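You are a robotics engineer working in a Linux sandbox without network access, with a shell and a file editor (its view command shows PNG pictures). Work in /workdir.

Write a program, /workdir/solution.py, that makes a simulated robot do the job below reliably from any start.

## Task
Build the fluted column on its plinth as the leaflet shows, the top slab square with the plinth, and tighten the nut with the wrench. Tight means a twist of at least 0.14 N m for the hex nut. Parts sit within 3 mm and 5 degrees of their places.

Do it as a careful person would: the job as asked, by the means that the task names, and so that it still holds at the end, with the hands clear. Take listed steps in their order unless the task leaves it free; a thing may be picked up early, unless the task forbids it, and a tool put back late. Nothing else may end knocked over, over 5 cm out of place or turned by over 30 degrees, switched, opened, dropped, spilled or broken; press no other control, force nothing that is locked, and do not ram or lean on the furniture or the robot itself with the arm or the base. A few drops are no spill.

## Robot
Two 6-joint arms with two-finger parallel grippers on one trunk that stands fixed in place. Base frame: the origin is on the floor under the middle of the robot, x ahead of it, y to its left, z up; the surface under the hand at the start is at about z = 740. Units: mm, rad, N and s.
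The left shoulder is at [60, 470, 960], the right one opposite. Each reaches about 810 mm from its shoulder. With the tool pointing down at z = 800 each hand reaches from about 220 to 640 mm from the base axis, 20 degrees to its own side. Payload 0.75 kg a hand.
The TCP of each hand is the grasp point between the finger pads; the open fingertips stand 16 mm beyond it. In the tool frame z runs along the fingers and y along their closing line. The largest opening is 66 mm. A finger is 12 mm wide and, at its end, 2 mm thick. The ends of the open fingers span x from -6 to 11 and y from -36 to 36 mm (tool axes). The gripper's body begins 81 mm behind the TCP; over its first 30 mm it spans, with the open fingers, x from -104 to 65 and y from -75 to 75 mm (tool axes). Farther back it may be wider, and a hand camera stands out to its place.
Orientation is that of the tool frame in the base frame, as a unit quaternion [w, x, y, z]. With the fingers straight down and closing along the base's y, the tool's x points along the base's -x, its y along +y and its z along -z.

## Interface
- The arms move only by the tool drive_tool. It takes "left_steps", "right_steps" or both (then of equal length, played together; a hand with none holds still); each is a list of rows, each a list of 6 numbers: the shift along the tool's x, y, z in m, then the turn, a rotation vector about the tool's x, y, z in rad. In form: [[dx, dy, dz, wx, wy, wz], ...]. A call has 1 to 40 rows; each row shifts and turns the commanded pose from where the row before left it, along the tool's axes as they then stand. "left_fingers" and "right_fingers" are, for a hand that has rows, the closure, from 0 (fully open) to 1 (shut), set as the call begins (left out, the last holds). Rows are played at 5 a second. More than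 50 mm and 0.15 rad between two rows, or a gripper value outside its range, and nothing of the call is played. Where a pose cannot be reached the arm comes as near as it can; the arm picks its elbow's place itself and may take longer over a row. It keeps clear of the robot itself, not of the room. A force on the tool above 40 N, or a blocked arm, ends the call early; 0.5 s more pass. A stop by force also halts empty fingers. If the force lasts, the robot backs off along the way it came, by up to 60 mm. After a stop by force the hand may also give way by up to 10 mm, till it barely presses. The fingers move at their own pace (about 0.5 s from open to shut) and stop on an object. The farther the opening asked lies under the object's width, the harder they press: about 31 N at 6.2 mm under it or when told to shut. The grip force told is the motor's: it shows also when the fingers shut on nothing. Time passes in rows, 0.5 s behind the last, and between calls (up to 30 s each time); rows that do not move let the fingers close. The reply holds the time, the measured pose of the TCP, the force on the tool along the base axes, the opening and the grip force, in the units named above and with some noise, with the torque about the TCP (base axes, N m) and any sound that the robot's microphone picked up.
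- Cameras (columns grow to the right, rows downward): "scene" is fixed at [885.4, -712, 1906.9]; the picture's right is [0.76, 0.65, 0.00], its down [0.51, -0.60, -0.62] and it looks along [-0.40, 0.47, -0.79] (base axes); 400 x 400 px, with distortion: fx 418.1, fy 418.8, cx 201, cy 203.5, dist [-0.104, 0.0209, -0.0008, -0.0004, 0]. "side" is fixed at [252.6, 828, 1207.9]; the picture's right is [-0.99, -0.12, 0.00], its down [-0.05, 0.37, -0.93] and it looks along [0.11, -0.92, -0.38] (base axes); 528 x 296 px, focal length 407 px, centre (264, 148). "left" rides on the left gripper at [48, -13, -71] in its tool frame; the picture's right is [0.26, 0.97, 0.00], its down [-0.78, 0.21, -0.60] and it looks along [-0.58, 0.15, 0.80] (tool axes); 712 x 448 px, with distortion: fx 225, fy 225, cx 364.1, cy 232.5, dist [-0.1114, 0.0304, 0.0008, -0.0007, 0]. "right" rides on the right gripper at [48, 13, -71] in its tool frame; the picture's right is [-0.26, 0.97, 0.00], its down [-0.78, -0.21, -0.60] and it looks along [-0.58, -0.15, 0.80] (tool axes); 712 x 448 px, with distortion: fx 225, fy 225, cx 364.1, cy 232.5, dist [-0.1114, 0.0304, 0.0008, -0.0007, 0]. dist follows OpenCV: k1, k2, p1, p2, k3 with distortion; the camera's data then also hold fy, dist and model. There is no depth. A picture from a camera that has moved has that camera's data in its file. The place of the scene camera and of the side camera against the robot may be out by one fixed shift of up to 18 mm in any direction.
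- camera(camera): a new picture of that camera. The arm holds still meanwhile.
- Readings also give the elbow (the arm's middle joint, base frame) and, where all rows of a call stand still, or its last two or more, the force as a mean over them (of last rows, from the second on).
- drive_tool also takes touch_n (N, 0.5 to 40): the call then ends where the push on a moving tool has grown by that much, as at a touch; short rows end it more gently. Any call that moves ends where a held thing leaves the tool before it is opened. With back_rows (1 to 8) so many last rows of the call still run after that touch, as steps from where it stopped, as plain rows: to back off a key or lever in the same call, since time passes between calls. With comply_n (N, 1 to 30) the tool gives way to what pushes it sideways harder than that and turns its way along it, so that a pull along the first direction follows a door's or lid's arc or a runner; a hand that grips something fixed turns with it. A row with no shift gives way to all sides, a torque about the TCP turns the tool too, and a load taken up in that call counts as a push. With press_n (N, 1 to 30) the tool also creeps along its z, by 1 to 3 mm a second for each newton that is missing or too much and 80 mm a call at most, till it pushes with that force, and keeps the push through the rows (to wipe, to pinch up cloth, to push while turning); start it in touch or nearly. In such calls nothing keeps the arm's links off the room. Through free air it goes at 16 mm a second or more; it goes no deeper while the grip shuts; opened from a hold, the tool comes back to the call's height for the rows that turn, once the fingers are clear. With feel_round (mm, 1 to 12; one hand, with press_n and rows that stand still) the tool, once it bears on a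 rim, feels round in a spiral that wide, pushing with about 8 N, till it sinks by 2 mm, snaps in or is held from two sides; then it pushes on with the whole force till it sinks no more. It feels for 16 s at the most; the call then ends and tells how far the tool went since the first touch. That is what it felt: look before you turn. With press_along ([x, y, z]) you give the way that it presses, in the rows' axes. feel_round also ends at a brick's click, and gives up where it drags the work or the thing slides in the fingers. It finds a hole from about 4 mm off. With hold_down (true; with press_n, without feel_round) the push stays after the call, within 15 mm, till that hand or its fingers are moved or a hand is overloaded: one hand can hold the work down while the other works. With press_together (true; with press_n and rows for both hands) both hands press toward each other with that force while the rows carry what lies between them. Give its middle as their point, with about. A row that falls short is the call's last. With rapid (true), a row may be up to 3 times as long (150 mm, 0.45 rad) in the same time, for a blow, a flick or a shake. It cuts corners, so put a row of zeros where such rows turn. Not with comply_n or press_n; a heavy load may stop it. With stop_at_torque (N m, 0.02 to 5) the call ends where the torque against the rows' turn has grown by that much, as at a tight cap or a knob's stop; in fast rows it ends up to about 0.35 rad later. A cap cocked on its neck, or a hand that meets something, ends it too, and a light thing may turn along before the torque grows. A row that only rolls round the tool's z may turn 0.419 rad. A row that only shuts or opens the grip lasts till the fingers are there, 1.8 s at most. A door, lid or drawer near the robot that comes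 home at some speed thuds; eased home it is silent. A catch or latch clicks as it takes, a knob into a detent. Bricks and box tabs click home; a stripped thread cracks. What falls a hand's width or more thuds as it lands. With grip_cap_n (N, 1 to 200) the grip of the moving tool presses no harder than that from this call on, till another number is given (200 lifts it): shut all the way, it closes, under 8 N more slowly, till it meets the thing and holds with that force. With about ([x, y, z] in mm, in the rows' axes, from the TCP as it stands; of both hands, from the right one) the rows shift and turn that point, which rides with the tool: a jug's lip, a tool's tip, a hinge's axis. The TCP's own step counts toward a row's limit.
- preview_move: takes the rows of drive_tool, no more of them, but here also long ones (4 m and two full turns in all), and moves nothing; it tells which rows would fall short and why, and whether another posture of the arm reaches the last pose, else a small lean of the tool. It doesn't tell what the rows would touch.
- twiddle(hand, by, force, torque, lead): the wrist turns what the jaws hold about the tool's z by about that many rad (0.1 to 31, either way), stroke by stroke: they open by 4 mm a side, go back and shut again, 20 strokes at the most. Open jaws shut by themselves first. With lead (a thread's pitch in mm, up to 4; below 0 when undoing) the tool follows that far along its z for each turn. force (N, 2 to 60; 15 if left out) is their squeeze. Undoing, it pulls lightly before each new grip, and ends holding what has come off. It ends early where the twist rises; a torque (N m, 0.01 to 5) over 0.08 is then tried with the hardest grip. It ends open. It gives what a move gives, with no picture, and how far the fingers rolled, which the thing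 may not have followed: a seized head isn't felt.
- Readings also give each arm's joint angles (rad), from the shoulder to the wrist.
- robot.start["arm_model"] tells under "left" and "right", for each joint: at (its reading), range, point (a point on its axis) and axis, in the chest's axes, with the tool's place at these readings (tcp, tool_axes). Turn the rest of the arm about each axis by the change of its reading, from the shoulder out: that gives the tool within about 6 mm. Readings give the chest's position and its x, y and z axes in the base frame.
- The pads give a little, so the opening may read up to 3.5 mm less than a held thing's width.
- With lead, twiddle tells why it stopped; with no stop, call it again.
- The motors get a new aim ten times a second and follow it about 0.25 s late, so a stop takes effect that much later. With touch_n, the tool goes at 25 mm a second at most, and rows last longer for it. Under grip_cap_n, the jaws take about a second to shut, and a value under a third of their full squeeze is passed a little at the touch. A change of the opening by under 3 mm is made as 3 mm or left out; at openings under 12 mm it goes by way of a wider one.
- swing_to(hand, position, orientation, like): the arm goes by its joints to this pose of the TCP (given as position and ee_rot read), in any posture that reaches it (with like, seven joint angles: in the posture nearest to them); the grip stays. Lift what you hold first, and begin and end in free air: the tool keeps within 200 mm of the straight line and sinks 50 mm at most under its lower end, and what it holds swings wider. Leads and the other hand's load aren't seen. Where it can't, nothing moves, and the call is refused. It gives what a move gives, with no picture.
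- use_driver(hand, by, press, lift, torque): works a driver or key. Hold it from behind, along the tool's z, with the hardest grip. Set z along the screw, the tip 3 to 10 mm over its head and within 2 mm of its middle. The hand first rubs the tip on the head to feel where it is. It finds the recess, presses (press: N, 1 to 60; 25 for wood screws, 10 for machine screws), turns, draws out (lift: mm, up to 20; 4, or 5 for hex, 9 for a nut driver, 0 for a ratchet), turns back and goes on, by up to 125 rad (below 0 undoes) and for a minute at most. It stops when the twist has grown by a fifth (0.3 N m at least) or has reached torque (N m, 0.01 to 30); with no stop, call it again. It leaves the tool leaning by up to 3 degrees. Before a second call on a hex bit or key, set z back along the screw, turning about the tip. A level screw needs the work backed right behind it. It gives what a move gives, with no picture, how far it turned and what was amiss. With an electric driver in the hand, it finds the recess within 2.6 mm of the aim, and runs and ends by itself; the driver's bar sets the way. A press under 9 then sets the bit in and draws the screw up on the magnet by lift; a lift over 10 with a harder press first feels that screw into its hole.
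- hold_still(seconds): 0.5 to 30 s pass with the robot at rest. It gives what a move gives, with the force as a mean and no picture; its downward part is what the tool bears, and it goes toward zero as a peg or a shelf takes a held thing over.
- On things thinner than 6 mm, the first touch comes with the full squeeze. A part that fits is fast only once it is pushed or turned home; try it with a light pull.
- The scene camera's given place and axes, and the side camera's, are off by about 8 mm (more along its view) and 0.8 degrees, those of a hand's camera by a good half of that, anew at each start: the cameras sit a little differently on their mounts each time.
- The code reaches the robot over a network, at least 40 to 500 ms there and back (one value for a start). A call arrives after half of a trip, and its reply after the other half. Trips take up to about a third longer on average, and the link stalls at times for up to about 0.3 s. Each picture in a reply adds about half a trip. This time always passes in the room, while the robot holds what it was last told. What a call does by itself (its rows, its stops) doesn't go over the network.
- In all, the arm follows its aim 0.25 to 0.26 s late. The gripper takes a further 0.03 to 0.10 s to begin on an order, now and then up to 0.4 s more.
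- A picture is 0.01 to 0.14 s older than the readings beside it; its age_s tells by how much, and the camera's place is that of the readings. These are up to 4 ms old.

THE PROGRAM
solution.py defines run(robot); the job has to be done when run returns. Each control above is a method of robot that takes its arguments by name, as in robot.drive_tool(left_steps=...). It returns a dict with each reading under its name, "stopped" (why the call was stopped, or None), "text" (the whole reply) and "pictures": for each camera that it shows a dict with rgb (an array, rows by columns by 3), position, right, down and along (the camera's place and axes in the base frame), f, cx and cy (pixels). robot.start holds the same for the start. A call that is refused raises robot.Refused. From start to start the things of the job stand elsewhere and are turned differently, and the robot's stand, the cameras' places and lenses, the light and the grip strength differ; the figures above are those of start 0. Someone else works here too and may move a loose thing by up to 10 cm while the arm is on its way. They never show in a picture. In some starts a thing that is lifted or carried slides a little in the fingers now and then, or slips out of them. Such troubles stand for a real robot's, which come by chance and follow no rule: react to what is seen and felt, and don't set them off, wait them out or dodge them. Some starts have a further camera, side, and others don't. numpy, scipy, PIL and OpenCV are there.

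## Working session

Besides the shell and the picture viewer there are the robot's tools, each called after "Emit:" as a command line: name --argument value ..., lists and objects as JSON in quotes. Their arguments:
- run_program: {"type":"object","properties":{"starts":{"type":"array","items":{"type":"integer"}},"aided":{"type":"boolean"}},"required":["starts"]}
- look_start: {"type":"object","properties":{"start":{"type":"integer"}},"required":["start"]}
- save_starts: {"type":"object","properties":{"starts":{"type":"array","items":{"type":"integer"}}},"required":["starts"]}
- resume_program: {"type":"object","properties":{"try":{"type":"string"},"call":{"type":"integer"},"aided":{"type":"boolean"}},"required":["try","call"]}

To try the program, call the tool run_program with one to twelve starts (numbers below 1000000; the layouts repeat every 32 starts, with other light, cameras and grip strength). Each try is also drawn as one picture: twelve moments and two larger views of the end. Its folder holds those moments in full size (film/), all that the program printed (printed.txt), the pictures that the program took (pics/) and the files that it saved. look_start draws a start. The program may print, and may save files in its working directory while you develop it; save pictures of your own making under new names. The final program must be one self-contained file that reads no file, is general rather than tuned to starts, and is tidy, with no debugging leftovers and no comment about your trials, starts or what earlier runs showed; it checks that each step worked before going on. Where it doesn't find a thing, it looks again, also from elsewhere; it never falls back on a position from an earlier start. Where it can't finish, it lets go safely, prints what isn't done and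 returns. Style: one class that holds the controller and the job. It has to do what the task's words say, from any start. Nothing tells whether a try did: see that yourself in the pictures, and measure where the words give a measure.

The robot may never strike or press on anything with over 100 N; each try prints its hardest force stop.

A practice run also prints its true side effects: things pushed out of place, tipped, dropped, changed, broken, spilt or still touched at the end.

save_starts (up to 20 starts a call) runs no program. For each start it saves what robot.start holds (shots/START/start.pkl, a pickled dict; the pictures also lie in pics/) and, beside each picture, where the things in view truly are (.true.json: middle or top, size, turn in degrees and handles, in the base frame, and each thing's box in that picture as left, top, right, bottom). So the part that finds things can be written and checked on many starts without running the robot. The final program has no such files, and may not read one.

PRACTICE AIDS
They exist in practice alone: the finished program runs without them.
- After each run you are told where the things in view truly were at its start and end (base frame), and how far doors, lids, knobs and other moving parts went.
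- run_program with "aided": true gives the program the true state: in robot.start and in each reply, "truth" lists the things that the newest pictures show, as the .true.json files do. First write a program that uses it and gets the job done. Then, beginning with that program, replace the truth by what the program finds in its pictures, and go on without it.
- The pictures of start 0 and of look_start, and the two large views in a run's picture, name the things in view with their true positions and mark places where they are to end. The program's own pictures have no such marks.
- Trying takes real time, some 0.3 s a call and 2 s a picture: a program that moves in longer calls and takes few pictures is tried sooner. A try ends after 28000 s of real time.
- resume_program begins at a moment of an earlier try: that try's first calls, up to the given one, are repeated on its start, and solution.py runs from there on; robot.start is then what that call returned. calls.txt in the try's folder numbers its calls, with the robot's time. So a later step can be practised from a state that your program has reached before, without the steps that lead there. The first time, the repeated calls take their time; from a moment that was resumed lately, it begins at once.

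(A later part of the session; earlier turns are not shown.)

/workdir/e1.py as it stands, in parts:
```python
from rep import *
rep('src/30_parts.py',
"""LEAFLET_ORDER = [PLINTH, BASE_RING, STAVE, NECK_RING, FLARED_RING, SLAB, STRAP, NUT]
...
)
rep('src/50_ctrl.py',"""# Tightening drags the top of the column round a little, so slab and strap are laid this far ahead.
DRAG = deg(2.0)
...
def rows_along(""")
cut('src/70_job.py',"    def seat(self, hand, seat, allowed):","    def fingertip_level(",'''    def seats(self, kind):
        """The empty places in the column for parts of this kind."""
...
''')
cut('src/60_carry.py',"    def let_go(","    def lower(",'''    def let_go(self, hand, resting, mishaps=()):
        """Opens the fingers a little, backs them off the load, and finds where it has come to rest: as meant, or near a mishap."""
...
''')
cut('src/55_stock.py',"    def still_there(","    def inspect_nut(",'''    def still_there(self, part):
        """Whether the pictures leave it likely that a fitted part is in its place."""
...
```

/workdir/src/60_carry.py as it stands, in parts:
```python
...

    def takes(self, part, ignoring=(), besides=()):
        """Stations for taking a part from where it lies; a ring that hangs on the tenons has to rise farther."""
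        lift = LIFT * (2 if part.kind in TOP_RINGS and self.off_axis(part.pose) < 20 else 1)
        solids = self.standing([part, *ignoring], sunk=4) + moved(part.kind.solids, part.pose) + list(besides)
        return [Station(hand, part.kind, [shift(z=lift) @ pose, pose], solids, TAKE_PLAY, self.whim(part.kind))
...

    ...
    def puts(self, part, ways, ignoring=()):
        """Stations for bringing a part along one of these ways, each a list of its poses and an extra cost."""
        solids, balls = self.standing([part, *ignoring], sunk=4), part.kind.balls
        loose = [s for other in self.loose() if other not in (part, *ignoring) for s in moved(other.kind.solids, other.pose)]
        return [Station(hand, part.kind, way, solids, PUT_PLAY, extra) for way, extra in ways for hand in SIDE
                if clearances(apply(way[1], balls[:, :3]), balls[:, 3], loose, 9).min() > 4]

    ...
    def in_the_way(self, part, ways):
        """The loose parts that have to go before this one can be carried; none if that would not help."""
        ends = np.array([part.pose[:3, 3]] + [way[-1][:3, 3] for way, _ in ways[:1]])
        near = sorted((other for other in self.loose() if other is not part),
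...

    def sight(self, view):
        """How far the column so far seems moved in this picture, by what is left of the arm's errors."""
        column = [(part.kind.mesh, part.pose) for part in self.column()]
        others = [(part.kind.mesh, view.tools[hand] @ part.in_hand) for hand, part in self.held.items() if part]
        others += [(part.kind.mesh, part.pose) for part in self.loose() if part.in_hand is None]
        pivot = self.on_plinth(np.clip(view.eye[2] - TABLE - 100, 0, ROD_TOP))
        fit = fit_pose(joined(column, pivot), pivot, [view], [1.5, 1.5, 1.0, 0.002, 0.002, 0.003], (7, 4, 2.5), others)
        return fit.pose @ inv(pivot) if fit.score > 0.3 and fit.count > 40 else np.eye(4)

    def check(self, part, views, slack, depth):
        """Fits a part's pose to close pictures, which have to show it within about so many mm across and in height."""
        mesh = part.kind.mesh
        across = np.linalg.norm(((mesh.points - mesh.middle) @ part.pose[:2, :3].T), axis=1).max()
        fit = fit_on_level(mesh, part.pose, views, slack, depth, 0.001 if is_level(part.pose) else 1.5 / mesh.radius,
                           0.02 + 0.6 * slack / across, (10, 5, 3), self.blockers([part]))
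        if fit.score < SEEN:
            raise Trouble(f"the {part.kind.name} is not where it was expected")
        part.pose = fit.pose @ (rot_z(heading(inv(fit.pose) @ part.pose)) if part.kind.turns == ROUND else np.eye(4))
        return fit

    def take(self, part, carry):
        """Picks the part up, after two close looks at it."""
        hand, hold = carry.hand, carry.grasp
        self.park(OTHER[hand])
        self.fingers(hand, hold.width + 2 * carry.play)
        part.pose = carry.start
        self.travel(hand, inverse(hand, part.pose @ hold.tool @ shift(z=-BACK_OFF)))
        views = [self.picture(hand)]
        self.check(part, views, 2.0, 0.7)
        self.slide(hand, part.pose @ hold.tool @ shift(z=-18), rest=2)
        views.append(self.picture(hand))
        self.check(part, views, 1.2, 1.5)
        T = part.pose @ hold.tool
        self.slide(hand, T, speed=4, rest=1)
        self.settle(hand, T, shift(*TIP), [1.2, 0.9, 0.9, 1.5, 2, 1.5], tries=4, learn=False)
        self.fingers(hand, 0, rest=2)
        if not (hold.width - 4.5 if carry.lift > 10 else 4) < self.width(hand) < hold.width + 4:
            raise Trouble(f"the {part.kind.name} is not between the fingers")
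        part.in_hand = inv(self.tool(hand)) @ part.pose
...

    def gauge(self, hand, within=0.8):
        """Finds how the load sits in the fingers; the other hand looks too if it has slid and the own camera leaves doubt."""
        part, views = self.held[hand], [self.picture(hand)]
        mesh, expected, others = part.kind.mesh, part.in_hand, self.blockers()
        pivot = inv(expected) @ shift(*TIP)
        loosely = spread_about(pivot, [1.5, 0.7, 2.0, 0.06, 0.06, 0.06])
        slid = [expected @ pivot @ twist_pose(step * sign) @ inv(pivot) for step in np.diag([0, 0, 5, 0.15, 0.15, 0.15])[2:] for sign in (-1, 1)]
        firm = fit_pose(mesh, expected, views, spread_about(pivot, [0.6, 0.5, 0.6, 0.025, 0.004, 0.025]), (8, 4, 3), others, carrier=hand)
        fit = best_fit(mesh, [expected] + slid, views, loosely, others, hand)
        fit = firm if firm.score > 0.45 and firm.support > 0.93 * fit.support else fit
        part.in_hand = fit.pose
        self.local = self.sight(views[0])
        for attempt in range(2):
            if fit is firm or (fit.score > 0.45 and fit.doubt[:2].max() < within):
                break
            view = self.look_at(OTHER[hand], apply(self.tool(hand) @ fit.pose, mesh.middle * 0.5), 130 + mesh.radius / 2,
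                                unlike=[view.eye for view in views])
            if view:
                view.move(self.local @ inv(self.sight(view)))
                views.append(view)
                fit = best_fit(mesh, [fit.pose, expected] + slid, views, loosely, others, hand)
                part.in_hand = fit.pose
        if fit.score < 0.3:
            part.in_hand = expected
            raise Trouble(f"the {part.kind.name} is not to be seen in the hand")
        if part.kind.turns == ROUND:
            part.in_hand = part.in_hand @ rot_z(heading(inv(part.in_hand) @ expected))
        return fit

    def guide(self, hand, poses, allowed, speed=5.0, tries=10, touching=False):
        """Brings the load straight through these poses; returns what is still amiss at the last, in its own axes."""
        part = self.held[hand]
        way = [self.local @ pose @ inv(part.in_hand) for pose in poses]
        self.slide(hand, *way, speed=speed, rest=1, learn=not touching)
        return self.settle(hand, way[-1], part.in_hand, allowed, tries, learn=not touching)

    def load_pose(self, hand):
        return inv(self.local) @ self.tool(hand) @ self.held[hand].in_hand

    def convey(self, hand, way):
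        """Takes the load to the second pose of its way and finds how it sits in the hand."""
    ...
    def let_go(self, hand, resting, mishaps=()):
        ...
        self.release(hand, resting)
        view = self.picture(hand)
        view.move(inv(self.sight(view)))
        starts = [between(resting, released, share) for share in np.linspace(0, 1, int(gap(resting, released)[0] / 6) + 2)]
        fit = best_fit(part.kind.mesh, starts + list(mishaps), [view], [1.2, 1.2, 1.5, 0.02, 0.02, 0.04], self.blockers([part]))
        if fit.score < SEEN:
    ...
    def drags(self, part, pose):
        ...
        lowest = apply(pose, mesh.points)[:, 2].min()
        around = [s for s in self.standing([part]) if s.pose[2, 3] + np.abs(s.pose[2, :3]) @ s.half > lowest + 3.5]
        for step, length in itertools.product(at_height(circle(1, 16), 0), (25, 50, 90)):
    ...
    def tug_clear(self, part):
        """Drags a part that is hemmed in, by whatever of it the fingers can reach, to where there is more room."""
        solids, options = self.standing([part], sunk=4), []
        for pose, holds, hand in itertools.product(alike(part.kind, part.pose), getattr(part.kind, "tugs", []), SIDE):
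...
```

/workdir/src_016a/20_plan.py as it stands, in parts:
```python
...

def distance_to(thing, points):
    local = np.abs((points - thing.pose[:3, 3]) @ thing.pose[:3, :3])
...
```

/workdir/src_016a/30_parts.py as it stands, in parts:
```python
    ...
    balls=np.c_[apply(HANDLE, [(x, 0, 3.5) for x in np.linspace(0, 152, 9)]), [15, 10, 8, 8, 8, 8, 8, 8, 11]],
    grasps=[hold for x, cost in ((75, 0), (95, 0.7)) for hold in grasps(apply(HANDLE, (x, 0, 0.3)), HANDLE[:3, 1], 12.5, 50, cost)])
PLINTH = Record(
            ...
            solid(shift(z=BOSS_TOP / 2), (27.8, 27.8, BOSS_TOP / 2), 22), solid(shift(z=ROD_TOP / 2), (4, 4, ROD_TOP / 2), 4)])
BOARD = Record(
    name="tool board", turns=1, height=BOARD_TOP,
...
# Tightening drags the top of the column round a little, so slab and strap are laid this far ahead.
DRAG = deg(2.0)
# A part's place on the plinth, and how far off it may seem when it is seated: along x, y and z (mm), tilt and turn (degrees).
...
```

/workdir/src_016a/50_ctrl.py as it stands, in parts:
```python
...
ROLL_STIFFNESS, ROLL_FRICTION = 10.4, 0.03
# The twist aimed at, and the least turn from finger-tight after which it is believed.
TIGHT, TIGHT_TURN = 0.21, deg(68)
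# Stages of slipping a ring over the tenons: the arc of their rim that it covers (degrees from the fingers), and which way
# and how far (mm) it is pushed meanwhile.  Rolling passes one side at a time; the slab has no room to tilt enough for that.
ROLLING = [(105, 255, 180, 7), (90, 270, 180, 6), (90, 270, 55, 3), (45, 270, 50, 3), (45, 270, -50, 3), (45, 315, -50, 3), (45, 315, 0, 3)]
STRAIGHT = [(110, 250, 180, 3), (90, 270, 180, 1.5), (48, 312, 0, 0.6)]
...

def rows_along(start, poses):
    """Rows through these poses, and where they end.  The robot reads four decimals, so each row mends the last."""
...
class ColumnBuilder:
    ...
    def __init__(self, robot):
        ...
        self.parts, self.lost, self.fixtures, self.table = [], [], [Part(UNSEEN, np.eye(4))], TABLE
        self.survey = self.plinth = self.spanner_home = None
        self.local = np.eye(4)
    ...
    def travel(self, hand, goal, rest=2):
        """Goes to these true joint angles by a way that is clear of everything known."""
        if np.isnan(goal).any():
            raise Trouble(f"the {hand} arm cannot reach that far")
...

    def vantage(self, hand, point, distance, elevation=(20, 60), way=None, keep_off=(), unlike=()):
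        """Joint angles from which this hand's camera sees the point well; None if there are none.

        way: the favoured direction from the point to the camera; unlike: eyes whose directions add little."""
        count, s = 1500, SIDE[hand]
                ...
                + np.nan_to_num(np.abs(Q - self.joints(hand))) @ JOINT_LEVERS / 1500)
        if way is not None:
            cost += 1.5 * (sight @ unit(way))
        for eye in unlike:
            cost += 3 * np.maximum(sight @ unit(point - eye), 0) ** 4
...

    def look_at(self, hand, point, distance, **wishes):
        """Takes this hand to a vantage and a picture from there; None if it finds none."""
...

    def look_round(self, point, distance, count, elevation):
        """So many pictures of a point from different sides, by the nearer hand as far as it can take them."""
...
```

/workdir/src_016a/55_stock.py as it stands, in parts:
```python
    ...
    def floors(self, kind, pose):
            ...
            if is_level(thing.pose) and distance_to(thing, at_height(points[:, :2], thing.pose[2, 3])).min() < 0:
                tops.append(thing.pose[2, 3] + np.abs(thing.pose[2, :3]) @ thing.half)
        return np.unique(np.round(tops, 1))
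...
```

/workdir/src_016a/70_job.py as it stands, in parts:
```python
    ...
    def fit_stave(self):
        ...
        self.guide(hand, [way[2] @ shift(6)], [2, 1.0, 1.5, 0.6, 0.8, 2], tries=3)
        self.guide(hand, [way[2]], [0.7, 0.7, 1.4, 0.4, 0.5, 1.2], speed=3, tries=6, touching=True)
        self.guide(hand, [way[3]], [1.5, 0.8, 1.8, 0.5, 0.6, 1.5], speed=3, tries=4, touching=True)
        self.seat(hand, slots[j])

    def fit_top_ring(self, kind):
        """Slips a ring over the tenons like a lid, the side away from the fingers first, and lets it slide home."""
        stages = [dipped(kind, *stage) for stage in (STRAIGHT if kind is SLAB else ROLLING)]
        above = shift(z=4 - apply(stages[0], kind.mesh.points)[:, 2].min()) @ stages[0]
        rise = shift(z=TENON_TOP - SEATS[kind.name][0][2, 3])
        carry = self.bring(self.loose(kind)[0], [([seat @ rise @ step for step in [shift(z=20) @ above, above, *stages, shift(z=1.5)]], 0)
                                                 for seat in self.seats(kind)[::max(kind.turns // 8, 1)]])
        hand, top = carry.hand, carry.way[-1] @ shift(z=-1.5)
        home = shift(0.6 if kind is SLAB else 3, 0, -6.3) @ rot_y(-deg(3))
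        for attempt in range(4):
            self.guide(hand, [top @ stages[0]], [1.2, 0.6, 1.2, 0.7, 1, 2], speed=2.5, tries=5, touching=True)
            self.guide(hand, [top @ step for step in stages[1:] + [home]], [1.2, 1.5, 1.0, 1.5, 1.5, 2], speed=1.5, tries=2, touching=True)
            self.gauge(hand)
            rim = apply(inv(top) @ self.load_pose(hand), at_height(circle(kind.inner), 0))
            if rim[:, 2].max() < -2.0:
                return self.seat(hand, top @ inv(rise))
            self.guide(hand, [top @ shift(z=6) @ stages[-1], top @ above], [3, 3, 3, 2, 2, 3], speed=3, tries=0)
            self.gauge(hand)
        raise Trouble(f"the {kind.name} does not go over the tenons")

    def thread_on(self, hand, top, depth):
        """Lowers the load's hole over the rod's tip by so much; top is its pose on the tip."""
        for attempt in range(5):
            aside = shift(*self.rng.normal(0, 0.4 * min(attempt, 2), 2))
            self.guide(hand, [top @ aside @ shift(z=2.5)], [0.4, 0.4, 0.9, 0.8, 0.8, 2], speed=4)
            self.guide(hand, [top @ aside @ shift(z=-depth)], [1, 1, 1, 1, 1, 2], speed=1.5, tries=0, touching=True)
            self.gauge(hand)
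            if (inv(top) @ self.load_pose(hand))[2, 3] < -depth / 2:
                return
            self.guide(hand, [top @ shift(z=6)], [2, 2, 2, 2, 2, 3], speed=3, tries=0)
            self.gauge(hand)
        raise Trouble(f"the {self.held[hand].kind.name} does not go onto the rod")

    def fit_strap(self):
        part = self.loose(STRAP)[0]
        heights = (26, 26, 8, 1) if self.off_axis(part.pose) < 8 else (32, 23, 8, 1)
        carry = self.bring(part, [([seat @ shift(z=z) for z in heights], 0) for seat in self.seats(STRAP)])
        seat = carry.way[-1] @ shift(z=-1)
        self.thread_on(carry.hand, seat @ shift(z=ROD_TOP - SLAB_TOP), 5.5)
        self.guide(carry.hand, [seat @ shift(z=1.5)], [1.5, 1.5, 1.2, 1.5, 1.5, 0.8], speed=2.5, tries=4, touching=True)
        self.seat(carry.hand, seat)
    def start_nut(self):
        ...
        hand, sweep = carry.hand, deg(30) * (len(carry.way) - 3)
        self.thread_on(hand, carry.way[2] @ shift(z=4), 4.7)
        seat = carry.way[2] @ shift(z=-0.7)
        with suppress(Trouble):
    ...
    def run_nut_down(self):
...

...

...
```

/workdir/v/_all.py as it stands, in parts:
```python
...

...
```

```bash
cd /workdir && cat > e17a.py <<'EOF'
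from rep import *
# ---- plan
rep('src/20_plan.py','''def distance_to(thing, points):''','''def top_of(thing):
    return thing.pose[2, 3] + np.abs(thing.pose[2, :3]) @ thing.half


def distance_to(thing, points):''')
rep('src/55_stock.py','tops.append(thing.pose[2, 3] + np.abs(thing.pose[2, :3]) @ thing.half)','tops.append(top_of(thing))')
rep('src/60_carry.py','if s.pose[2, 3] + np.abs(s.pose[2, :3]) @ s.half > lowest + 3.5]','if top_of(s) > lowest + 3.5]')
# ---- parts
rep('src/30_parts.py','for x, cost in ((75, 0), (95, 0.7))','for x, cost in ((75, 0.5), (92, 0))')
rep('src/30_parts.py','DRAG = deg(2.0)','DRAG = deg(2.5)')
rep('src/30_parts.py','''BOARD = Record(''','''ROD_TIP = make_mesh(turned([(4, SLAB_TOP - 8), (4, ROD_TOP - 1), (3, ROD_TOP)], False, 16))
BOARD = Record(''')
# ---- ctrl
cut('src/50_ctrl.py','# The twist aimed at','# Stages of slipping','''# The nut counts as tight once the spanner has turned it this far from finger-tight and this twist (N m) is felt.
TIGHT_TURN, TIGHT = deg(84), 0.16
# How far the jaw is turned against the nut's own axes when it slides on, and how high it is held over the strap.
FLATS, JAW_RISE = deg(31.5), 0.7
''')
rep('src/50_ctrl.py','''ROLLING = [(105, 255, 180, 7), (90, 270, 180, 6), (90, 270, 55, 3), (45, 270, 50, 3), (45, 270, -50, 3), (45, 315, -50, 3), (45, 315, 0, 3)]''',
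'''ROLLING = [(112, 248, 180, 6), (112, 238, 95, 3), (45, 235, 75, 3.5), (58, 235, -70, 3), (62, 318, -75, 3.5), (65, 305, 0, 3),
           (40, 320, 0, 3.5)]''')
rep('src/50_ctrl.py','''def rows_along(start, poses):''','''def dipping(kind, mirrored=False):
    """The poses through which a top ring goes over the tenons, the first of them clear above."""
    poses = [dipped(kind, *((360 - stop, 360 - start, -toward, push) if mirrored else (start, stop, toward, push)))
             for start, stop, toward, push in (STRAIGHT if kind is SLAB else ROLLING)]
    return [shift(z=4 - apply(poses[0], kind.mesh.points)[:, 2].min()) @ poses[0]] + poses


def rows_along(start, poses):''')
rep('src/50_ctrl.py','self.survey = self.plinth = self.spanner_home = None','self.survey = self.plinth = self.spanner_home = self.watcher = None')
rep('src/50_ctrl.py','''        """Goes to these true joint angles by a way that is clear of everything known."""
''','''        """Goes to these true joint angles by a way that is clear of everything known; a hand that watches it gives way first."""
        watcher, self.watcher = self.watcher, None
        if watcher == OTHER[hand]:
            self.park(watcher)
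''')
cut('src/50_ctrl.py','    def look_at(self, hand','    def look_round(','''    def face(self, hand, point, distance, **wishes):
        """Takes this hand to a vantage; False if it finds none."""
        for attempt in range(3):
            q = self.vantage(hand, np.array(point, float), distance * 1.25 ** attempt, **wishes)
            if q is not None:
                with suppress(Trouble):
                    self.travel(hand, q)
                    return True
        return False

    def look_at(self, hand, point, distance, **wishes):
        return self.picture(hand) if self.face(hand, point, distance, **wishes) else None

''')
rep('src/50_ctrl.py','elevation=(20, 60), way=None, keep_off=(), unlike=()):','elevation=(20, 60), keep_off=(), unlike=()):')
rep('src/50_ctrl.py','''        way: the favoured direction from the point to the camera; unlike: eyes whose directions add little."""''','''        keep_off: solids to stay clear of besides those in the room; unlike: eyes whose directions add little."""''')
rep('src/50_ctrl.py','''        if way is not None:
            cost += 1.5 * (sight @ unit(way))
''','')
# ---- carry
rep('src/60_carry.py','''    def takes(self, part, ignoring=(), besides=()):''','''    def round_about(self, part, ignoring=()):
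        """The solids that fingers at a part have to miss.  They may brush what it lies on, but not a ledge beside it."""
        floor = apply(part.pose, part.kind.mesh.points)[:, 2].min()
        return self.standing([part, *ignoring], sunk=4) + [s for s in self.standing(self.parts) if 2.5 < top_of(s) - floor < 8]

    def takes(self, part, ignoring=(), besides=()):''')
rep('src/60_carry.py','solids = self.standing([part, *ignoring], sunk=4) + moved(part.kind.solids, part.pose) + list(besides)','solids = self.round_about(part, ignoring) + moved(part.kind.solids, part.pose) + list(besides)')
rep('src/60_carry.py','solids, options = self.standing([part], sunk=4), []','solids, options = self.round_about(part), []')
rep('src/60_carry.py','''each a list of its poses and an extra cost."""''','''each a list of its poses, an extra cost, and perhaps a hand."""''')
rep('src/60_carry.py','for way, extra in ways for hand in SIDE\n','for way, extra, *only in ways for hand in only or SIDE\n')
rep('src/60_carry.py','for way, _ in ways[:1]])','for way, *_ in ways[:1]])')
cut('src/60_carry.py','    def sight(self, view):','    def take(self, part, carry):','''    def sight(self, view):
        """How far the column so far seems moved in this picture, by what is left of the arm's errors.

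        Once the slab is on, the rod's tip has the last word, since the slab has play round the tenons."""
        column = [(part.kind.mesh, part.pose) for part in self.column()]
        others = [(part.kind.mesh, view.tools[hand] @ part.in_hand) for hand, part in self.held.items() if part]
        others += [(part.kind.mesh, part.pose) for part in self.loose() if part.in_hand is None]
        pivot = self.on_plinth(np.clip(view.eye[2] - TABLE - 100, 0, ROD_TOP))
        fit = fit_pose(joined(column, pivot), pivot, [view], [1.5, 1.5, 1.0, 0.002, 0.002, 0.003], (7, 4, 2.5), others)
        if fit.score < 0.3 or fit.count < 40:
            return np.eye(4)
        change = fit.pose @ inv(pivot)
        if any(part.kind is SLAB for part in self.column()):
            others += [(part.kind.mesh, change @ part.pose) for part in self.column() if part.kind in (SLAB, STRAP, NUT)]
            tip = fit_pose(ROD_TIP, change @ self.plinth.pose, [view], [0.8, 0.8, 0.1, 0, 0, 0], (4, 2.5), others, spacing=1.2)
            if tip.score > 0.45 and tip.count > 15:
                return tip.pose @ inv(self.plinth.pose)
        return change

    def aligned(self, view, seeming=np.eye(4)):
        """The view, moved so that the column appears in its place, or displaced by so much."""
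        view.move(seeming @ inv(self.sight(view)))
        return view

    def check(self, part, views, slack, depth):
        """Fits a part's pose to close pictures, which have to show it within about so many mm across and in height, if it is in sight."""
        mesh = part.kind.mesh
        across = np.linalg.norm(((mesh.points - mesh.middle) @ part.pose[:2, :3].T), axis=1).max()
        fit, whole = (fit_on_level(mesh, part.pose, views, slack, depth, 0.001 if is_level(part.pose) else 1.5 / mesh.radius,
                                   0.02 + 0.6 * slack / across, reaches, blockers)
                      for reaches, blockers in (((10, 5, 3), self.blockers([part])), ((3,), [])))
        if fit.score > SEEN:
            part.pose = fit.pose @ (rot_z(heading(inv(fit.pose) @ part.pose)) if part.kind.turns == ROUND else np.eye(4))
        elif fit.count > 0.4 * whole.count:
            raise Trouble(f"the {part.kind.name} is not where it was expected")
        return fit

''')
cut('src/60_carry.py','    def gauge(self, hand','    def guide(self','''    def gauge(self, hand, within=0.8):
        """Finds how the load sits in the fingers and how the hand stands to the column.

        The other hand looks too if it is watching, or if the load has slid and the own camera leaves doubt."""
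        part, views = self.held[hand], [self.picture(hand)]
        mesh, expected, others = part.kind.mesh, part.in_hand, self.blockers()
        pivot = inv(expected) @ shift(*TIP)
        loosely = spread_about(pivot, [1.5, 0.7, 2.0, 0.06, 0.06, 0.06])
        slid = [expected @ pivot @ twist_pose(step * sign) @ inv(pivot) for step in np.diag([0, 0, 5, 0.15, 0.15, 0.15])[2:] for sign in (-1, 1)]
        firm = fit_pose(mesh, expected, views, spread_about(pivot, [0.6, 0.5, 0.6, 0.025, 0.004, 0.025]), (8, 4, 3), others, carrier=hand)
        fit = best_fit(mesh, [expected] + slid, views, loosely, others, hand)
        fit = firm if firm.score > 0.45 and firm.support > 0.93 * fit.support else fit
        part.in_hand = fit.pose
        self.local = self.sight(views[0])
        for attempt in range(1 if self.watcher else 2):
            if not self.watcher and (fit is firm or (fit.score > 0.45 and fit.doubt[:2].max() < within)):
                break
            if self.watcher or self.face(OTHER[hand], apply(self.tool(hand) @ fit.pose, mesh.middle * 0.5), 130 + mesh.radius / 2,
                                         unlike=[view.eye for view in views]):
                views.append(self.aligned(self.picture(OTHER[hand]), self.local))
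                fit = best_fit(mesh, [fit.pose, expected] + slid, views, loosely, others, hand)
                part.in_hand = fit.pose
        if fit.score < 0.3:
            part.in_hand = expected
            raise Trouble(f"the {part.kind.name} is not to be seen in the hand")
        if part.kind.turns == ROUND:
            part.in_hand = part.in_hand @ rot_z(heading(inv(part.in_hand) @ expected))
        if self.watcher:
            pose = views[0].tools[hand] @ part.in_hand
            seen = fit_pose(mesh, pose, views[1:], [0.7, 0.7, 0.7, 0.003, 0.003, 0.003], (4, 2.5), others)
            if seen.score > 0.45 and seen.count > 20:
                self.local = pose @ inv(seen.pose) @ self.local
        return fit

    def watch(self, hand, poses, elevation):
        """Posts the other hand where it sees the load from another side, clear of it at these poses, and gauges the load."""
        part = self.held[hand]
        tools = [pose @ inv(part.in_hand) for pose in poses]
        Q = inverse(hand, np.array(tools + [tools[-1] @ shift(z=-BACK_OFF)]))
        keep_off = [s for q in Q[~np.isnan(Q).any(1)] for s in arm_solids(hand, q, self.width(hand) + 8)]
        keep_off += [s for pose in poses for s in moved(part.kind.solids, pose)]
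        point = poses[-1][:3, 3] + (part.kind.height + 6 if part.kind in TOP_RINGS else 4) * UP
        if self.face(OTHER[hand], point, 105 + part.kind.mesh.radius / 3, elevation=elevation, keep_off=keep_off,
                     unlike=[(tools[-1] @ MOUNT[hand])[:3, 3]]):
            self.watcher = OTHER[hand]
        self.gauge(hand)

''')
rep('src/60_carry.py','''        view = self.picture(hand)
        view.move(inv(self.sight(view)))
        starts''','''        views = [self.aligned(self.picture(eye)) for eye in (hand, self.watcher) if eye]
        starts''')
rep('src/60_carry.py','starts + list(mishaps), [view], [1.2','starts + list(mishaps), views, [1.2')
# ---- job
rep('src/70_job.py','''        self.guide(hand, [way[2]], [0.7, 0.7, 1.4, 0.4, 0.5, 1.2], speed=3, tries=6, touching=True)
        self.guide(hand, [way[3]], [1.5, 0.8, 1.8, 0.5, 0.6, 1.5], speed=3, tries=4, touching=True)
        self.seat(hand, slots[j])
''','''        for inward in 0, 0.7, 1.3, 0.3:
            self.guide(hand, [way[2] @ shift(-inward)], [0.7, 0.7, 1.4, 0.4, 0.5, 1.2], speed=3, tries=6, touching=True)
            self.guide(hand, [way[3] @ shift(-inward)], [1.5, 0.8, 1.8, 0.5, 0.6, 1.5], speed=3, tries=4, touching=True)
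            self.gauge(hand)
            if (inv(slots[j]) @ self.load_pose(hand))[2, 3] < 13.5:
                return self.seat(hand, slots[j])
            self.guide(hand, [way[2] @ shift(2, 0, 3)], [2, 2, 2, 1, 1, 3], speed=3, tries=0)
            if self.watcher:
                self.gauge(hand)
            else:
                self.watch(hand, [way[3], way[2]], (25, 55))
        raise Trouble("the stave does not go into its slot")
''')
cut('src/70_job.py','    def fit_top_ring(','    def fit_strap(','''    def fit_top_ring(self, kind):
        """Slips a ring over the tenons like a lid, the side away from the fingers first, and lets it slide home.

        If it is caught on a tenon, that side goes first the next time."""
        stages, rise = dipping(kind), shift(z=TENON_TOP - SEATS[kind.name][0][2, 3])
        carry = self.bring(self.loose(kind)[0], [([seat @ rise @ step for step in [shift(z=20) @ stages[0], *stages, shift(z=1.5)]], 0)
                                                 for seat in self.seats(kind)[::max(kind.turns // 8, 1)]])
        hand, top = carry.hand, carry.way[-1] @ shift(z=-1.5)
        home = shift(0.6 if kind is SLAB else 3, 0, -6.3) @ rot_y(-deg(3))
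        self.watch(hand, carry.way[1:], (18, 45))
        for attempt in range(6):
            self.guide(hand, [top @ stages[1]], [1.2, 0.6, 1.2, 0.7, 1, 2], speed=2.5, tries=5, touching=True)
            self.guide(hand, [top @ step for step in stages[2:] + [home]], [1.2, 1.5, 1.0, 1.5, 1.5, 2], speed=1.5, tries=2, touching=True)
            self.gauge(hand)
            rim = apply(inv(top) @ self.load_pose(hand), at_height(circle(kind.inner), 0))
            if rim[:, 2].max() < -2.0:
                return self.seat(hand, top @ inv(rise))
            self.guide(hand, [top @ shift(z=6) @ stages[-1], top @ stages[0]], [3, 3, 3, 2, 2, 3], speed=3, tries=0)
            self.gauge(hand)
            stages = dipping(kind, mirrored=rim[rim[:, 2].argmax(), 1] < 0)
        raise Trouble(f"the {kind.name} does not go over the tenons")

    def thread_on(self, hand, top, depth):
        """Lowers the load's hole over the rod's tip by so much, feeling round if it lands on the tip; top is its pose there."""
        feeling = [shift(x, y, -2.0) for x, y in [(0, 0), *circle(1.6, 10), (1.6, 0), (0, 0)]]
        for attempt in range(4):
            self.guide(hand, [top @ shift(z=2.5)], [0.4, 0.4, 0.9, 0.8, 0.8, 2], speed=4)
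            for steps in [], feeling:
                self.guide(hand, [top @ step for step in steps + [shift(z=-depth)]], [1, 1, 1, 1, 1, 2], speed=1.5, tries=0, touching=True)
                self.gauge(hand)
                if (inv(top) @ self.load_pose(hand))[2, 3] < -depth / 2:
                    return
            self.guide(hand, [top @ shift(z=6)], [2, 2, 2, 2, 2, 3], speed=3, tries=0)
            self.gauge(hand)
        raise Trouble(f"the {self.held[hand].kind.name} does not go onto the rod")

''')
rep('src/70_job.py','''        self.thread_on(carry.hand, seat @ shift(z=ROD_TOP - SLAB_TOP), 5.5)
''','''        self.watch(carry.hand, [carry.way[1], seat, seat @ shift(z=ROD_TOP - SLAB_TOP)], (12, 40))
        self.thread_on(carry.hand, seat @ shift(z=ROD_TOP - SLAB_TOP), 5.5)
''')
rep('src/70_job.py','''        self.thread_on(hand, carry.way[2] @ shift(z=4), 4.7)
''','''        self.watch(hand, carry.way[1:], (12, 40))
        self.thread_on(hand, carry.way[2] @ shift(z=4), 4.7)
''')
cut('src/70_job.py','        heights, stalls = [], 0','        self.withdraw(hand)\n        self.snug','''        heights, stalls = [nut.pose[2, 3] - self.on_plinth(STRAP_TOP)[2, 3]], 0
        while stalls < 2:
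            left = heights[-1]
            if len(heights) > 100 or (len(heights) > 20 and left > 1.5 and heights[-20] - left < 0.8):
                raise Trouble("the nut does not run down")
            level = shift(z=self.on_plinth(STRAP_TOP + left)[2, 3] - plan.start[2, 3]) @ plan.start
            start, stop = wrap(heading(inv(level) @ nut.pose) + twelfth / 2, 2 * twelfth) - twelfth / 2, -plan.sweep
            if left < 0.5 + plan.sweep / 4 or (len(heights) > 10 and heights[-10] - left < 0.3):
                stop = start - twelfth * (3 if start - stop > 2.8 * twelfth and not stalls else 1)
            stop = self.spin(hand, self.local @ level, shift(z=-np.clip(left - 1.2, -0.4, 2)) @ tool, start, stop)
            sunk, anew = PITCH * (start - stop) / (2 * np.pi), wrap(stop + twelfth / 2, 2 * twelfth) - twelfth / 2
            with suppress(Trouble):
                self.swivel(hand, self.local @ level @ shift(z=2.5 - sunk), tool, stop, anew, -1.0, deg(7.8), rest=2)
            self.trail[hand] = [shift(z=25) @ self.tool(hand)]
            nut.pose = level @ shift(z=-sunk) @ rot_z(anew)
            behind = self.spot_nut(nut, self.picture(hand))
            heights.append(0.7 * (left - sunk) + 0.3 * (nut.pose[2, 3] - self.on_plinth(STRAP_TOP)[2, 3]))
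            stalls = stalls + 1 if abs(behind) > deg(11) and left < 1.5 else 0
''')
cut('src/70_job.py','    def pull_spanner(','    def return_spanner(','''    def jaw_angle(self, hand, axis):
        return heading(inv(axis) @ self.load_pose(hand))

    def on_flats(self, hand, axis):
        """Looks whether the spanner's jaw is well round the nut."""
        self.gauge(hand)
        along, across, above = (rot_z(-self.jaw_angle(hand, axis)) @ inv(axis) @ self.load_pose(hand))[:3, 3]
        return along > -3.5 and abs(across) < 2.5 and above < 3.0

    def set_spanner(self, hand, jaw):
        """Slides the jaw onto the nut's flats, rocking it if it sticks; False if it does not get there."""
        self.guide(hand, [jaw @ shift(-17)], [1.5, 1.0, 1.2, 1, 0.7, 1], speed=2.5, tries=3)
        self.gauge(hand)
        self.guide(hand, [jaw @ shift(-15)], [1.5, 0.5, 0.7, 1, 0.7, 0.8], speed=2.5, tries=6)
        for rocking in [0], [-5, 5, 0], [-10, 10, -5, 0]:
            self.guide(hand, [jaw @ rot_z(deg(angle)) @ shift(0.5) for angle in rocking], [1.2, 1.2, 1.2, 1, 1, 1],
                       speed=2, tries=1, touching=True)
            if self.on_flats(hand, jaw):
                return True
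        return False

    def pull_spanner(self, hand, axis, stop):
        """Turns the spanner toward this angle bit by bit, until the nut is tight or the jaw is no longer round it."""
        nut, angle = self.nut_on_rod(), self.jaw_angle(hand, axis)
        for bit in range(14):
            step = min(np.clip(TIGHT_TURN + deg(4) - self.turned, deg(9), deg(18)), angle - stop)
            if self.tight or step < deg(6):
                return
            self.swivel(hand, self.local @ axis, shift(0.5) @ inv(self.held[hand].in_hand), angle, angle - step, step=deg(2.2), rest=2)
            twist = self.twist_felt(hand)
            nut.pose = nut.fitted = axis @ rot_z(angle - step + deg(4) - FLATS) @ shift(z=-JAW_RISE)
            if not self.on_flats(hand, axis):
                return
            before, angle = angle, self.jaw_angle(hand, axis)
            nut.pose = nut.fitted = axis @ rot_z(angle + deg(2.5) - FLATS) @ shift(z=-JAW_RISE)
            self.turned += before - angle - deg(2.5) * (bit == 0)
            self.tight = twist > (TIGHT if self.turned > TIGHT_TURN else 3 * TIGHT)

    def recount(self, nut):
        """Lets the watching hand look whether the nut stands as the spanner should have left it."""
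        reckoned = nut.pose
        with suppress(Trouble):
            behind = self.spot_nut(nut, self.picture(self.watcher))
            reckoned = reckoned @ rot_z(behind * (abs(behind) > deg(12)))
        nut.pose = nut.fitted = reckoned

    def strokes(self, nut):
        """Ways for the spanner onto the nut and round it.  It goes on most readily in line with the arm, which gives sideways."""
        for hand, k, lost, sweep in itertools.product(SIDE, range(6), deg([0, 15, 30, 45]), deg([105, 75])):
            jaw = self.on_plinth(STRAP_TOP + JAW_RISE) @ rot_z(heading(inv(self.plinth.pose) @ nut.pose) + FLATS + k * np.pi / 3)
            askew = np.arccos(np.clip(jaw[:2, 0] @ unit((jaw[:3, 3] - SHOULDER[hand])[:2]), -1, 1))
            first = jaw @ rot_z(lost)
            yield ([first @ shift(z=20) @ BESIDE, first @ BESIDE]
                   + [first @ rot_z(-angle) @ shift(x) for angle in np.linspace(0, sweep, 4) for x in (-20, 0)],
                   (askew / deg(35)) ** 2 + (deg(105) - sweep + lost) / deg(45), hand)

    def tighten(self):
        """Sets the spanner on the nut's flats and turns it, stroke by stroke, until the nut is tight."""
        nut, part = self.nut_on_rod(), self.loose(SPANNER)[0]
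        carry = self.bring(part, list(self.strokes(nut)))
        hand, first = carry.hand, carry.way[3]
        last, angle = heading(inv(first) @ carry.way[-1]), 0.0
        self.watch(hand, carry.way[1:], (28, 55))
        for stroke in range(8):
            start = 0.05 - (heading(inv(nut.pose) @ first) - FLATS + 0.05) % deg(60)
            if abs(start - angle) > 0.02:
                self.swivel(hand, self.local @ first, BESIDE @ inv(part.in_hand), angle, start, rest=2)
            try:
                if self.set_spanner(hand, first @ rot_z(start)):
                    self.pull_spanner(hand, first, last)
            finally:
                angle = self.jaw_angle(hand, first) + deg(4)
                jaw, tool = self.local @ first @ rot_z(angle), inv(part.in_hand)
                self.withdraw(hand, jaw @ tool, jaw @ shift(-20) @ tool, jaw @ BESIDE @ tool, speed=3, rest=2)
            if self.tight:
                self.withdraw(hand, shift(z=20) @ self.tool(hand))
                return self.unload(hand)
            if self.watcher:
                self.recount(nut)
            self.gauge(hand)
        raise Trouble("the nut does not come tight")

''')
rep('src/50_ctrl.py','''# How far the jaw is turned against the nut's own axes when it slides on, and how high it is held over the strap.
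FLATS, JAW_RISE = deg(31.5), 0.7
''','''# The jaw's turn against the nut's own axes as it slides on, its height over the strap, and where it waits between strokes.
FLATS, JAW_RISE, BESIDE = deg(31.5), 0.7, shift(-22, 0, 6)
''')
EOF
python3 e17a.py && grep -n "def circle" -A3 src/10_geom.py && grep -n "def turned" -A14 src/25_mesh.py && grep -n "def make_mesh" -A28 src/25_mesh.py | grep -n "radius\|middle"; cat dev.py | head -30; cat build.py
```

```text
import os
os.environ['OPENBLAS_NUM_THREADS']='1'
import glob,pickle,sys,time,json
import build;open('/workdir/v/_all.py','w').write(build.source());exec(compile(build.source(),'/workdir/v/_all.py','exec'))
np.set_printoptions(precision=2,suppress=True,linewidth=170)
def show(im,name='a',s=1):
    if s!=1: im=cv2.resize(im,None,fx=s,fy=s,interpolation=cv2.INTER_CUBIC)
    cv2.imwrite(f'/workdir/v/{name}.png',im[...,::-1] if im.ndim==3 else im)
def grid(ims,n):
    ims=list(ims)
    while len(ims)%n: ims.append(ims[0]*0)
    return np.vstack([np.hstack(ims[i:i+n]) for i in range(0,len(ims),n)])
def mkview(d):
    v=View.__new__(View);v.__dict__.update(d);return v
def views6():
    D,E=pickle.load(open("/workdir/views6.pkl","rb"));[d.pop("tones",0) for d in D];return [mkview(dict(d,eye=d['pose'][:3,3],tools={d['hand']:d['tool'],OTHER[d['hand']]:shift(0,0,3000)},widths={h:66 for h in SIDE})) for d in D],E

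def overlay(v,items,s=3,centre=None,r=None):
    """items: list of (mesh,pose)"""
    im=cv2.resize(v.rgb,None,fx=s,fy=s,interpolation=cv2.INTER_CUBIC)
    for m,T in items:
        e=visible_edges(v,m,T,2.5)
        for u in v.project(apply(T,e.points)): cv2.circle(im,tuple(((u+.5)*s-.5).round().astype(int)),1,(0,0,255),-1)
    if centre is None: return im
    u=np.clip(v.project(np.array(centre,float)),r,[712-r,448-r]).astype(int)
    return im[(u[1]-r)*s:(u[1]+r)*s,(u[0]-r)*s:(u[0]+r)*s]
def fit_shape(make,P,views,fixed=(),reaches=(6,4,3,2,2),blockers=()):
    """make(**P)->(mesh,pose); fits the dict P"""
    P=dict(P);keys=[k for k in P if k not in fixed];P0=dict(P)
    for reach in reaches:
import glob,sys
def source(): return ''.join(open(f).read() for f in sorted(glob.glob('/workdir/src/[1-9]*.py')))
if __name__=='__main__':
    # build.py final | build.py devmain.py [limit]
    if sys.argv[1]=='final': s=source()
    else: s='WD_LIMIT=%s\n'%(sys.argv[2] if len(sys.argv)>2 else 1500)+"import os\nos.environ['OPENBLAS_NUM_THREADS']='1'\n"+open('wd.py').read()+source()+open('devlog.py').read()+open(sys.argv[1]).read()
    compile(s,'solution.py','exec');open('solution.py','w').write(s);print(len(s.splitlines()),'lines')Traceback (most recent call last):
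  File "/workdir/e17a.py", line 242, in <module>
    cut('src/70_job.py','    def pull_spanner(','    def return_spanner(','''    def jaw_angle(self, hand, axis):
    ~~~^^^^^^^^^^^^^^^^^^^^^^^^^^^^^^^^^^^^^^^^^^^^^^^^^^^^^^^^^^^^^^^^^^^^^^^^^^^^^^^^^^^^^^^^^^^^^^^^^^^^^^^^^^
            return heading(inv(axis) @ self.load_pose(hand))
            ^^^^^^^^^^^^^^^^^^^^^^^^^^^^^^^^^^^^^^^^^^^^^^^^
    ...<79 lines>...
    
    
    ''')
    ^^^^
  File "/workdir/rep.py", line 7, in cut
    s=open(p).read();assert s.count(a)==1,(p,a,s.count(a));i=s.index(a);j=s.index(b,i) if b else len(s);open(p,'w').write(s[:i]+new+s[j:])
                                                                          ~~~~~~~^^^^^
ValueError: substring not found
```

```bash
cd /workdir && python3 - <<'EOF'
s=open('e17a.py').read()
i=s.index("cut('src/70_job.py','    def pull_spanner(")
s="from rep import *\n"+s[i:].replace("'    def return_spanner(',","None,",1)
s=s.replace('''            twist = self.twist_felt(hand)
            nut.pose = nut.fitted = axis @ rot_z(angle - step + deg(4) - FLATS) @ shift(z=-JAW_RISE)
            if not self.on_flats(hand, axis):
                return
            before, angle = angle, self.jaw_angle(hand, axis)
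            nut.pose = nut.fitted = axis @ rot_z(angle + deg(2.5) - FLATS) @ shift(z=-JAW_RISE)
            self.turned += before - angle - deg(2.5) * (bit == 0)
            self.tight = twist''','''            twist, seated = self.twist_felt(hand), self.on_flats(hand, axis)
            before, angle = angle, self.jaw_angle(hand, axis)
            nut.pose = nut.fitted = axis @ rot_z(angle + PLAY - FLATS) @ shift(z=-JAW_RISE)
            self.turned += before - angle - PLAY * (bit == 0)
            if not seated:
                return
            self.tight = twist''')
s=s.replace('''            reckoned = reckoned @ rot_z(behind * (abs(behind) > deg(12)))
''','''            if abs(behind) > deg(12):
                reckoned, self.turned = reckoned @ rot_z(behind), max(self.turned - behind % deg(60), 0)
''')
s=s.replace('''            if self.tight:
                self.withdraw(hand, shift(z=20) @ self.tool(hand))
                return self.unload(hand)
            if self.watcher:
                self.recount(nut)
''','''            if self.watcher:
                self.recount(nut)
            if self.tight:
                self.withdraw(hand, shift(z=20) @ self.tool(hand))
                return self.unload(hand)
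''')
s=s.replace('''# The jaw's turn against the nut's own axes as it slides on, its height over the strap, and where it waits between strokes.
FLATS, JAW_RISE, BESIDE = deg(31.5), 0.7, shift(-22, 0, 6)''','''# The jaw's turn against the nut's axes as it slides on, its play there, its height over the strap, and its place between strokes.
FLATS, PLAY, JAW_RISE, BESIDE = deg(31.5), deg(2.5), 0.7, shift(-22, 0, 6)''')
s=s.replace('''        raise Trouble("the nut does not come tight")

\'\'\'''','''        raise Trouble("the nut does not come tight")
\'\'\'''')
exec(s)
EOF
tail -5 src/70_job.py; head -8 src/80_run.py; grep -n "def circle" -A3 src/10_geom.py && grep -n "def turned" -A14 src/25_mesh.py && grep -n "def make_mesh" -A32 src/25_mesh.py
```

```text
            if self.tight:
                self.withdraw(hand, shift(z=20) @ self.tool(hand))
                return self.unload(hand)
            self.gauge(hand)
        raise Trouble("the nut does not come tight")

    def return_spanner(self):
        carry = self.bring(self.loose(SPANNER)[0], [([shift(z=LIFT) @ self.spanner_home] * 2 + [self.spanner_home], 0)])
        self.lower(carry.hand, self.spanner_home)

    # ------------------------------------------------------------ the job as a whole

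    def spanner_is_home(self):
```

```bash
cd /workdir && grep -n "def circle" -A3 src/*.py; grep -n "def turned" -A12 src/*.py; grep -n "def make_mesh" -A32 src/*.py | grep -i "radius\|middle\|return"; cat t84.py; grep -n "fit the strap\|fit the nut\|run the nut\|tighten" runs/016_start1{49,43,38,35,40,32,37,39,50}/log.txt | cut -c1-100
```

```text
src/25_mesh.py:24:def circle(radius, count=48, phase=0.0):
src/25_mesh.py-25-    angles = np.arange(count) * 2 * np.pi / count + phase
src/25_mesh.py-26-    return radius * np.c_[np.cos(angles), np.sin(angles)]
src/25_mesh.py-27-
src/25_mesh.py:33:def turned(profile, closed=True, count=48, phase=0.0):
src/25_mesh.py-34-    return loft([at_height(circle(r, count, phase), z) for r, z in profile], closed)
src/25_mesh.py-35-
src/25_mesh.py-36-
src/25_mesh.py-37-def pierced(corners, radius, height, per_side):
src/25_mesh.py-38-    """A plate with these corners and a round hole in its middle."""
src/25_mesh.py-39-    corners = np.array(corners, float)
src/25_mesh.py-40-    rim = np.vstack([np.linspace(a, b, per_side, endpoint=False) for a, b in zip(corners, np.roll(corners, -1, 0))])
src/25_mesh.py-41-    hole = circle(radius, len(rim), np.arctan2(*rim[per_side // 2, ::-1]) - np.pi / len(corners))
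src/25_mesh.py-42-    return loft([at_height(hole, 0), at_height(rim, 0), at_height(rim, height), at_height(hole, height)], closed=True)
src/25_mesh.py-43-
src/25_mesh.py-44-
src/25_mesh.py-45-def make_mesh(*parts):
src/25_mesh.py-55-    return Record(points=points, triangles=triangles, normals=normals, edges=ends[order[::2]], sides=sides,
src/25_mesh.py-57-                  middle=(points.min(0) + points.max(0)) / 2, radius=np.linalg.norm(np.ptp(points, axis=0)) / 2)
src/25_mesh.py-65-    near = np.linalg.norm(np.cross(rays, mesh.middle - eye), axis=1) < mesh.radius * lengths
src/25_mesh.py-74-    return hidden
"""crops round the nut: t84.py run n... (raw and overlay)"""
from dev import *
run=sys.argv[1];ns=list(map(int,sys.argv[2:]));S=shots(run);ims=[]
for n in ns:
    v=min(S,key=lambda v:abs(v.n-n));P=v.items[0][1];c=apply(P,(0,0,200));sp=[p for k,p,h,ih in v.items if k is SPANNER][0]
    c=(c+sp[:3,3])/2 if np.linalg.norm(c-sp[:3,3])<60 else sp[:3,3]
    a=overlay(v,[],4,centre=c,r=56);b=overlay(v,[(k.mesh,p) for k,p,h,ih in v.items if k in(SPANNER,NUT,STRAP)],4,centre=c,r=56)
    cv2.putText(a,'%d %s'%(v.n,v.hand),(5,20),0,.7,(255,255,0),2);ims.append(np.vstack([a,b]))
show(grid(ims,4))
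runs/016_start149/log.txt:118:----  427   771s cpu 52  next: ['fit the strap']
runs/016_start149/log.txt:128:----  449   808s cpu 53  next: ['fit the nut']
runs/016_start149/log.txt:143:----  503   899s cpu 58  next: ['run the nut down']
runs/016_start149/log.txt:162:----  611  1202s cpu 62  next: ['tighten the nut']
runs/016_start143/log.txt:138:----  427   693s cpu 44  next: ['fit the strap']
runs/016_start143/log.txt:169:----  494   771s cpu 47  next: ['fit the strap'] (in doubt)
runs/016_start143/log.txt:187:----  599   939s cpu 54  next: ['fit the nut']
runs/016_start143/log.txt:199:----  647  1037s cpu 63  next: ['fit the nut'] (in doubt)
runs/016_start143/log.txt:208:----  739  1189s cpu 72  next: ['fit the nut'] (in doubt)
runs/016_start143/log.txt:222:----  849  1364s cpu 82  next: ['run the nut down']
runs/016_start143/log.txt:273:---- 1170  1868s cpu 93  next: ['tighten the nut']
runs/016_start138/log.txt:141:----  502  1040s cpu 68  next: ['fit the strap']
runs/016_start138/log.txt:151:----  524  1080s cpu 69  next: ['fit the nut']
runs/016_start138/log.txt:176:----  587  1190s cpu 74  next: ['run the nut down']
runs/016_start138/log.txt:202:----  738  1586s cpu 79  next: ['tighten the nut']
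runs/016_start135/log.txt:121:----  385   632s cpu 40  next: ['fit the strap']
runs/016_start135/log.txt:151:----  462   724s cpu 43  next: ['fit the nut']
runs/016_start135/log.txt:176:----  533   821s cpu 49  next: ['run the nut down']
runs/016_start135/log.txt:206:----  716  1191s cpu 55  next: ['tighten the nut']
runs/016_start140/log.txt:128:----  393   766s cpu 44  next: ['fit the strap']
runs/016_start140/log.txt:138:----  421   816s cpu 45  next: ['fit the nut']
runs/016_start140/log.txt:148:----  465   909s cpu 49  next: ['run the nut down']
runs/016_start140/log.txt:166:----  573  1205s cpu 52  next: ['tighten the nut']
runs/016_start140/log.txt:308:----  780  1634s cpu 56  next: ['tighten the nut'] (in doubt)
runs/016_start132/log.txt:145:----  560  1090s cpu 59  next: ['fit the strap']
runs/016_start132/log.txt:176:----  635  1200s cpu 62  next: ['fit the strap'] (in doubt)
runs/016_start132/log.txt:194:----  745  1408s cpu 68  next: ['fit the nut']
runs/016_start132/log.txt:204:----  782  1481s cpu 72  next: ['run the nut down']
runs/016_start132/log.txt:230:----  942  1771s cpu 77  next: ['run the nut down'] (in doubt)
runs/016_start132/log.txt:251:---- 1111  2103s cpu 84  next: ['run the nut down'] (in doubt)
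runs/016_start132/log.txt:255:END calls 1166 t 2202 cpu 84 rss 347 left ['run the nut down', 'tighte
runs/016_start137/log.txt:194:----  682  1204s cpu 85  next: ['fit the strap']
runs/016_start137/log.txt:204:----  706  1240s cpu 86  next: ['fit the nut']
runs/016_start137/log.txt:214:----  745  1304s cpu 90  next: ['run the nut down']
runs/016_start137/log.txt:239:----  888  1631s cpu 96  next: ['tighten the nut']
runs/016_start137/log.txt:335:---- 1021  1880s cpu 98  next: ['tighten the nut'] (in doubt)
runs/016_start139/log.txt:219:---- 1011  2065s cpu 144  next: ['fit the strap']
runs/016_start139/log.txt:245:---- 1069  2165s cpu 148  next: ['fit the nut']
runs/016_start139/log.txt:248:END calls 1083 t 2203 cpu 151 rss 439 left ['fit the nut', 'run the nu
runs/016_start150/log.txt:160:----  496   829s cpu 49  next: ['fit the strap']
runs/016_start150/log.txt:170:----  524   871s cpu 50  next: ['fit the nut']
runs/016_start150/log.txt:180:----  568   948s cpu 54  next: ['run the nut down']
runs/016_start150/log.txt:230:----  883  1549s cpu 67  next: ['run the nut down'] (in doubt)
runs/016_start150/log.txt:245:----  999  1744s cpu 72  next: ['tighten the nut']
runs/016_start150/log.txt:351:---- 1155  2029s cpu 75  next: ['tighten the nut'] (in doubt)
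runs/016_start150/log.txt:367:END calls 1258 t 2200 cpu 80 rss 420 left ['tighten the nut', 'put the
```

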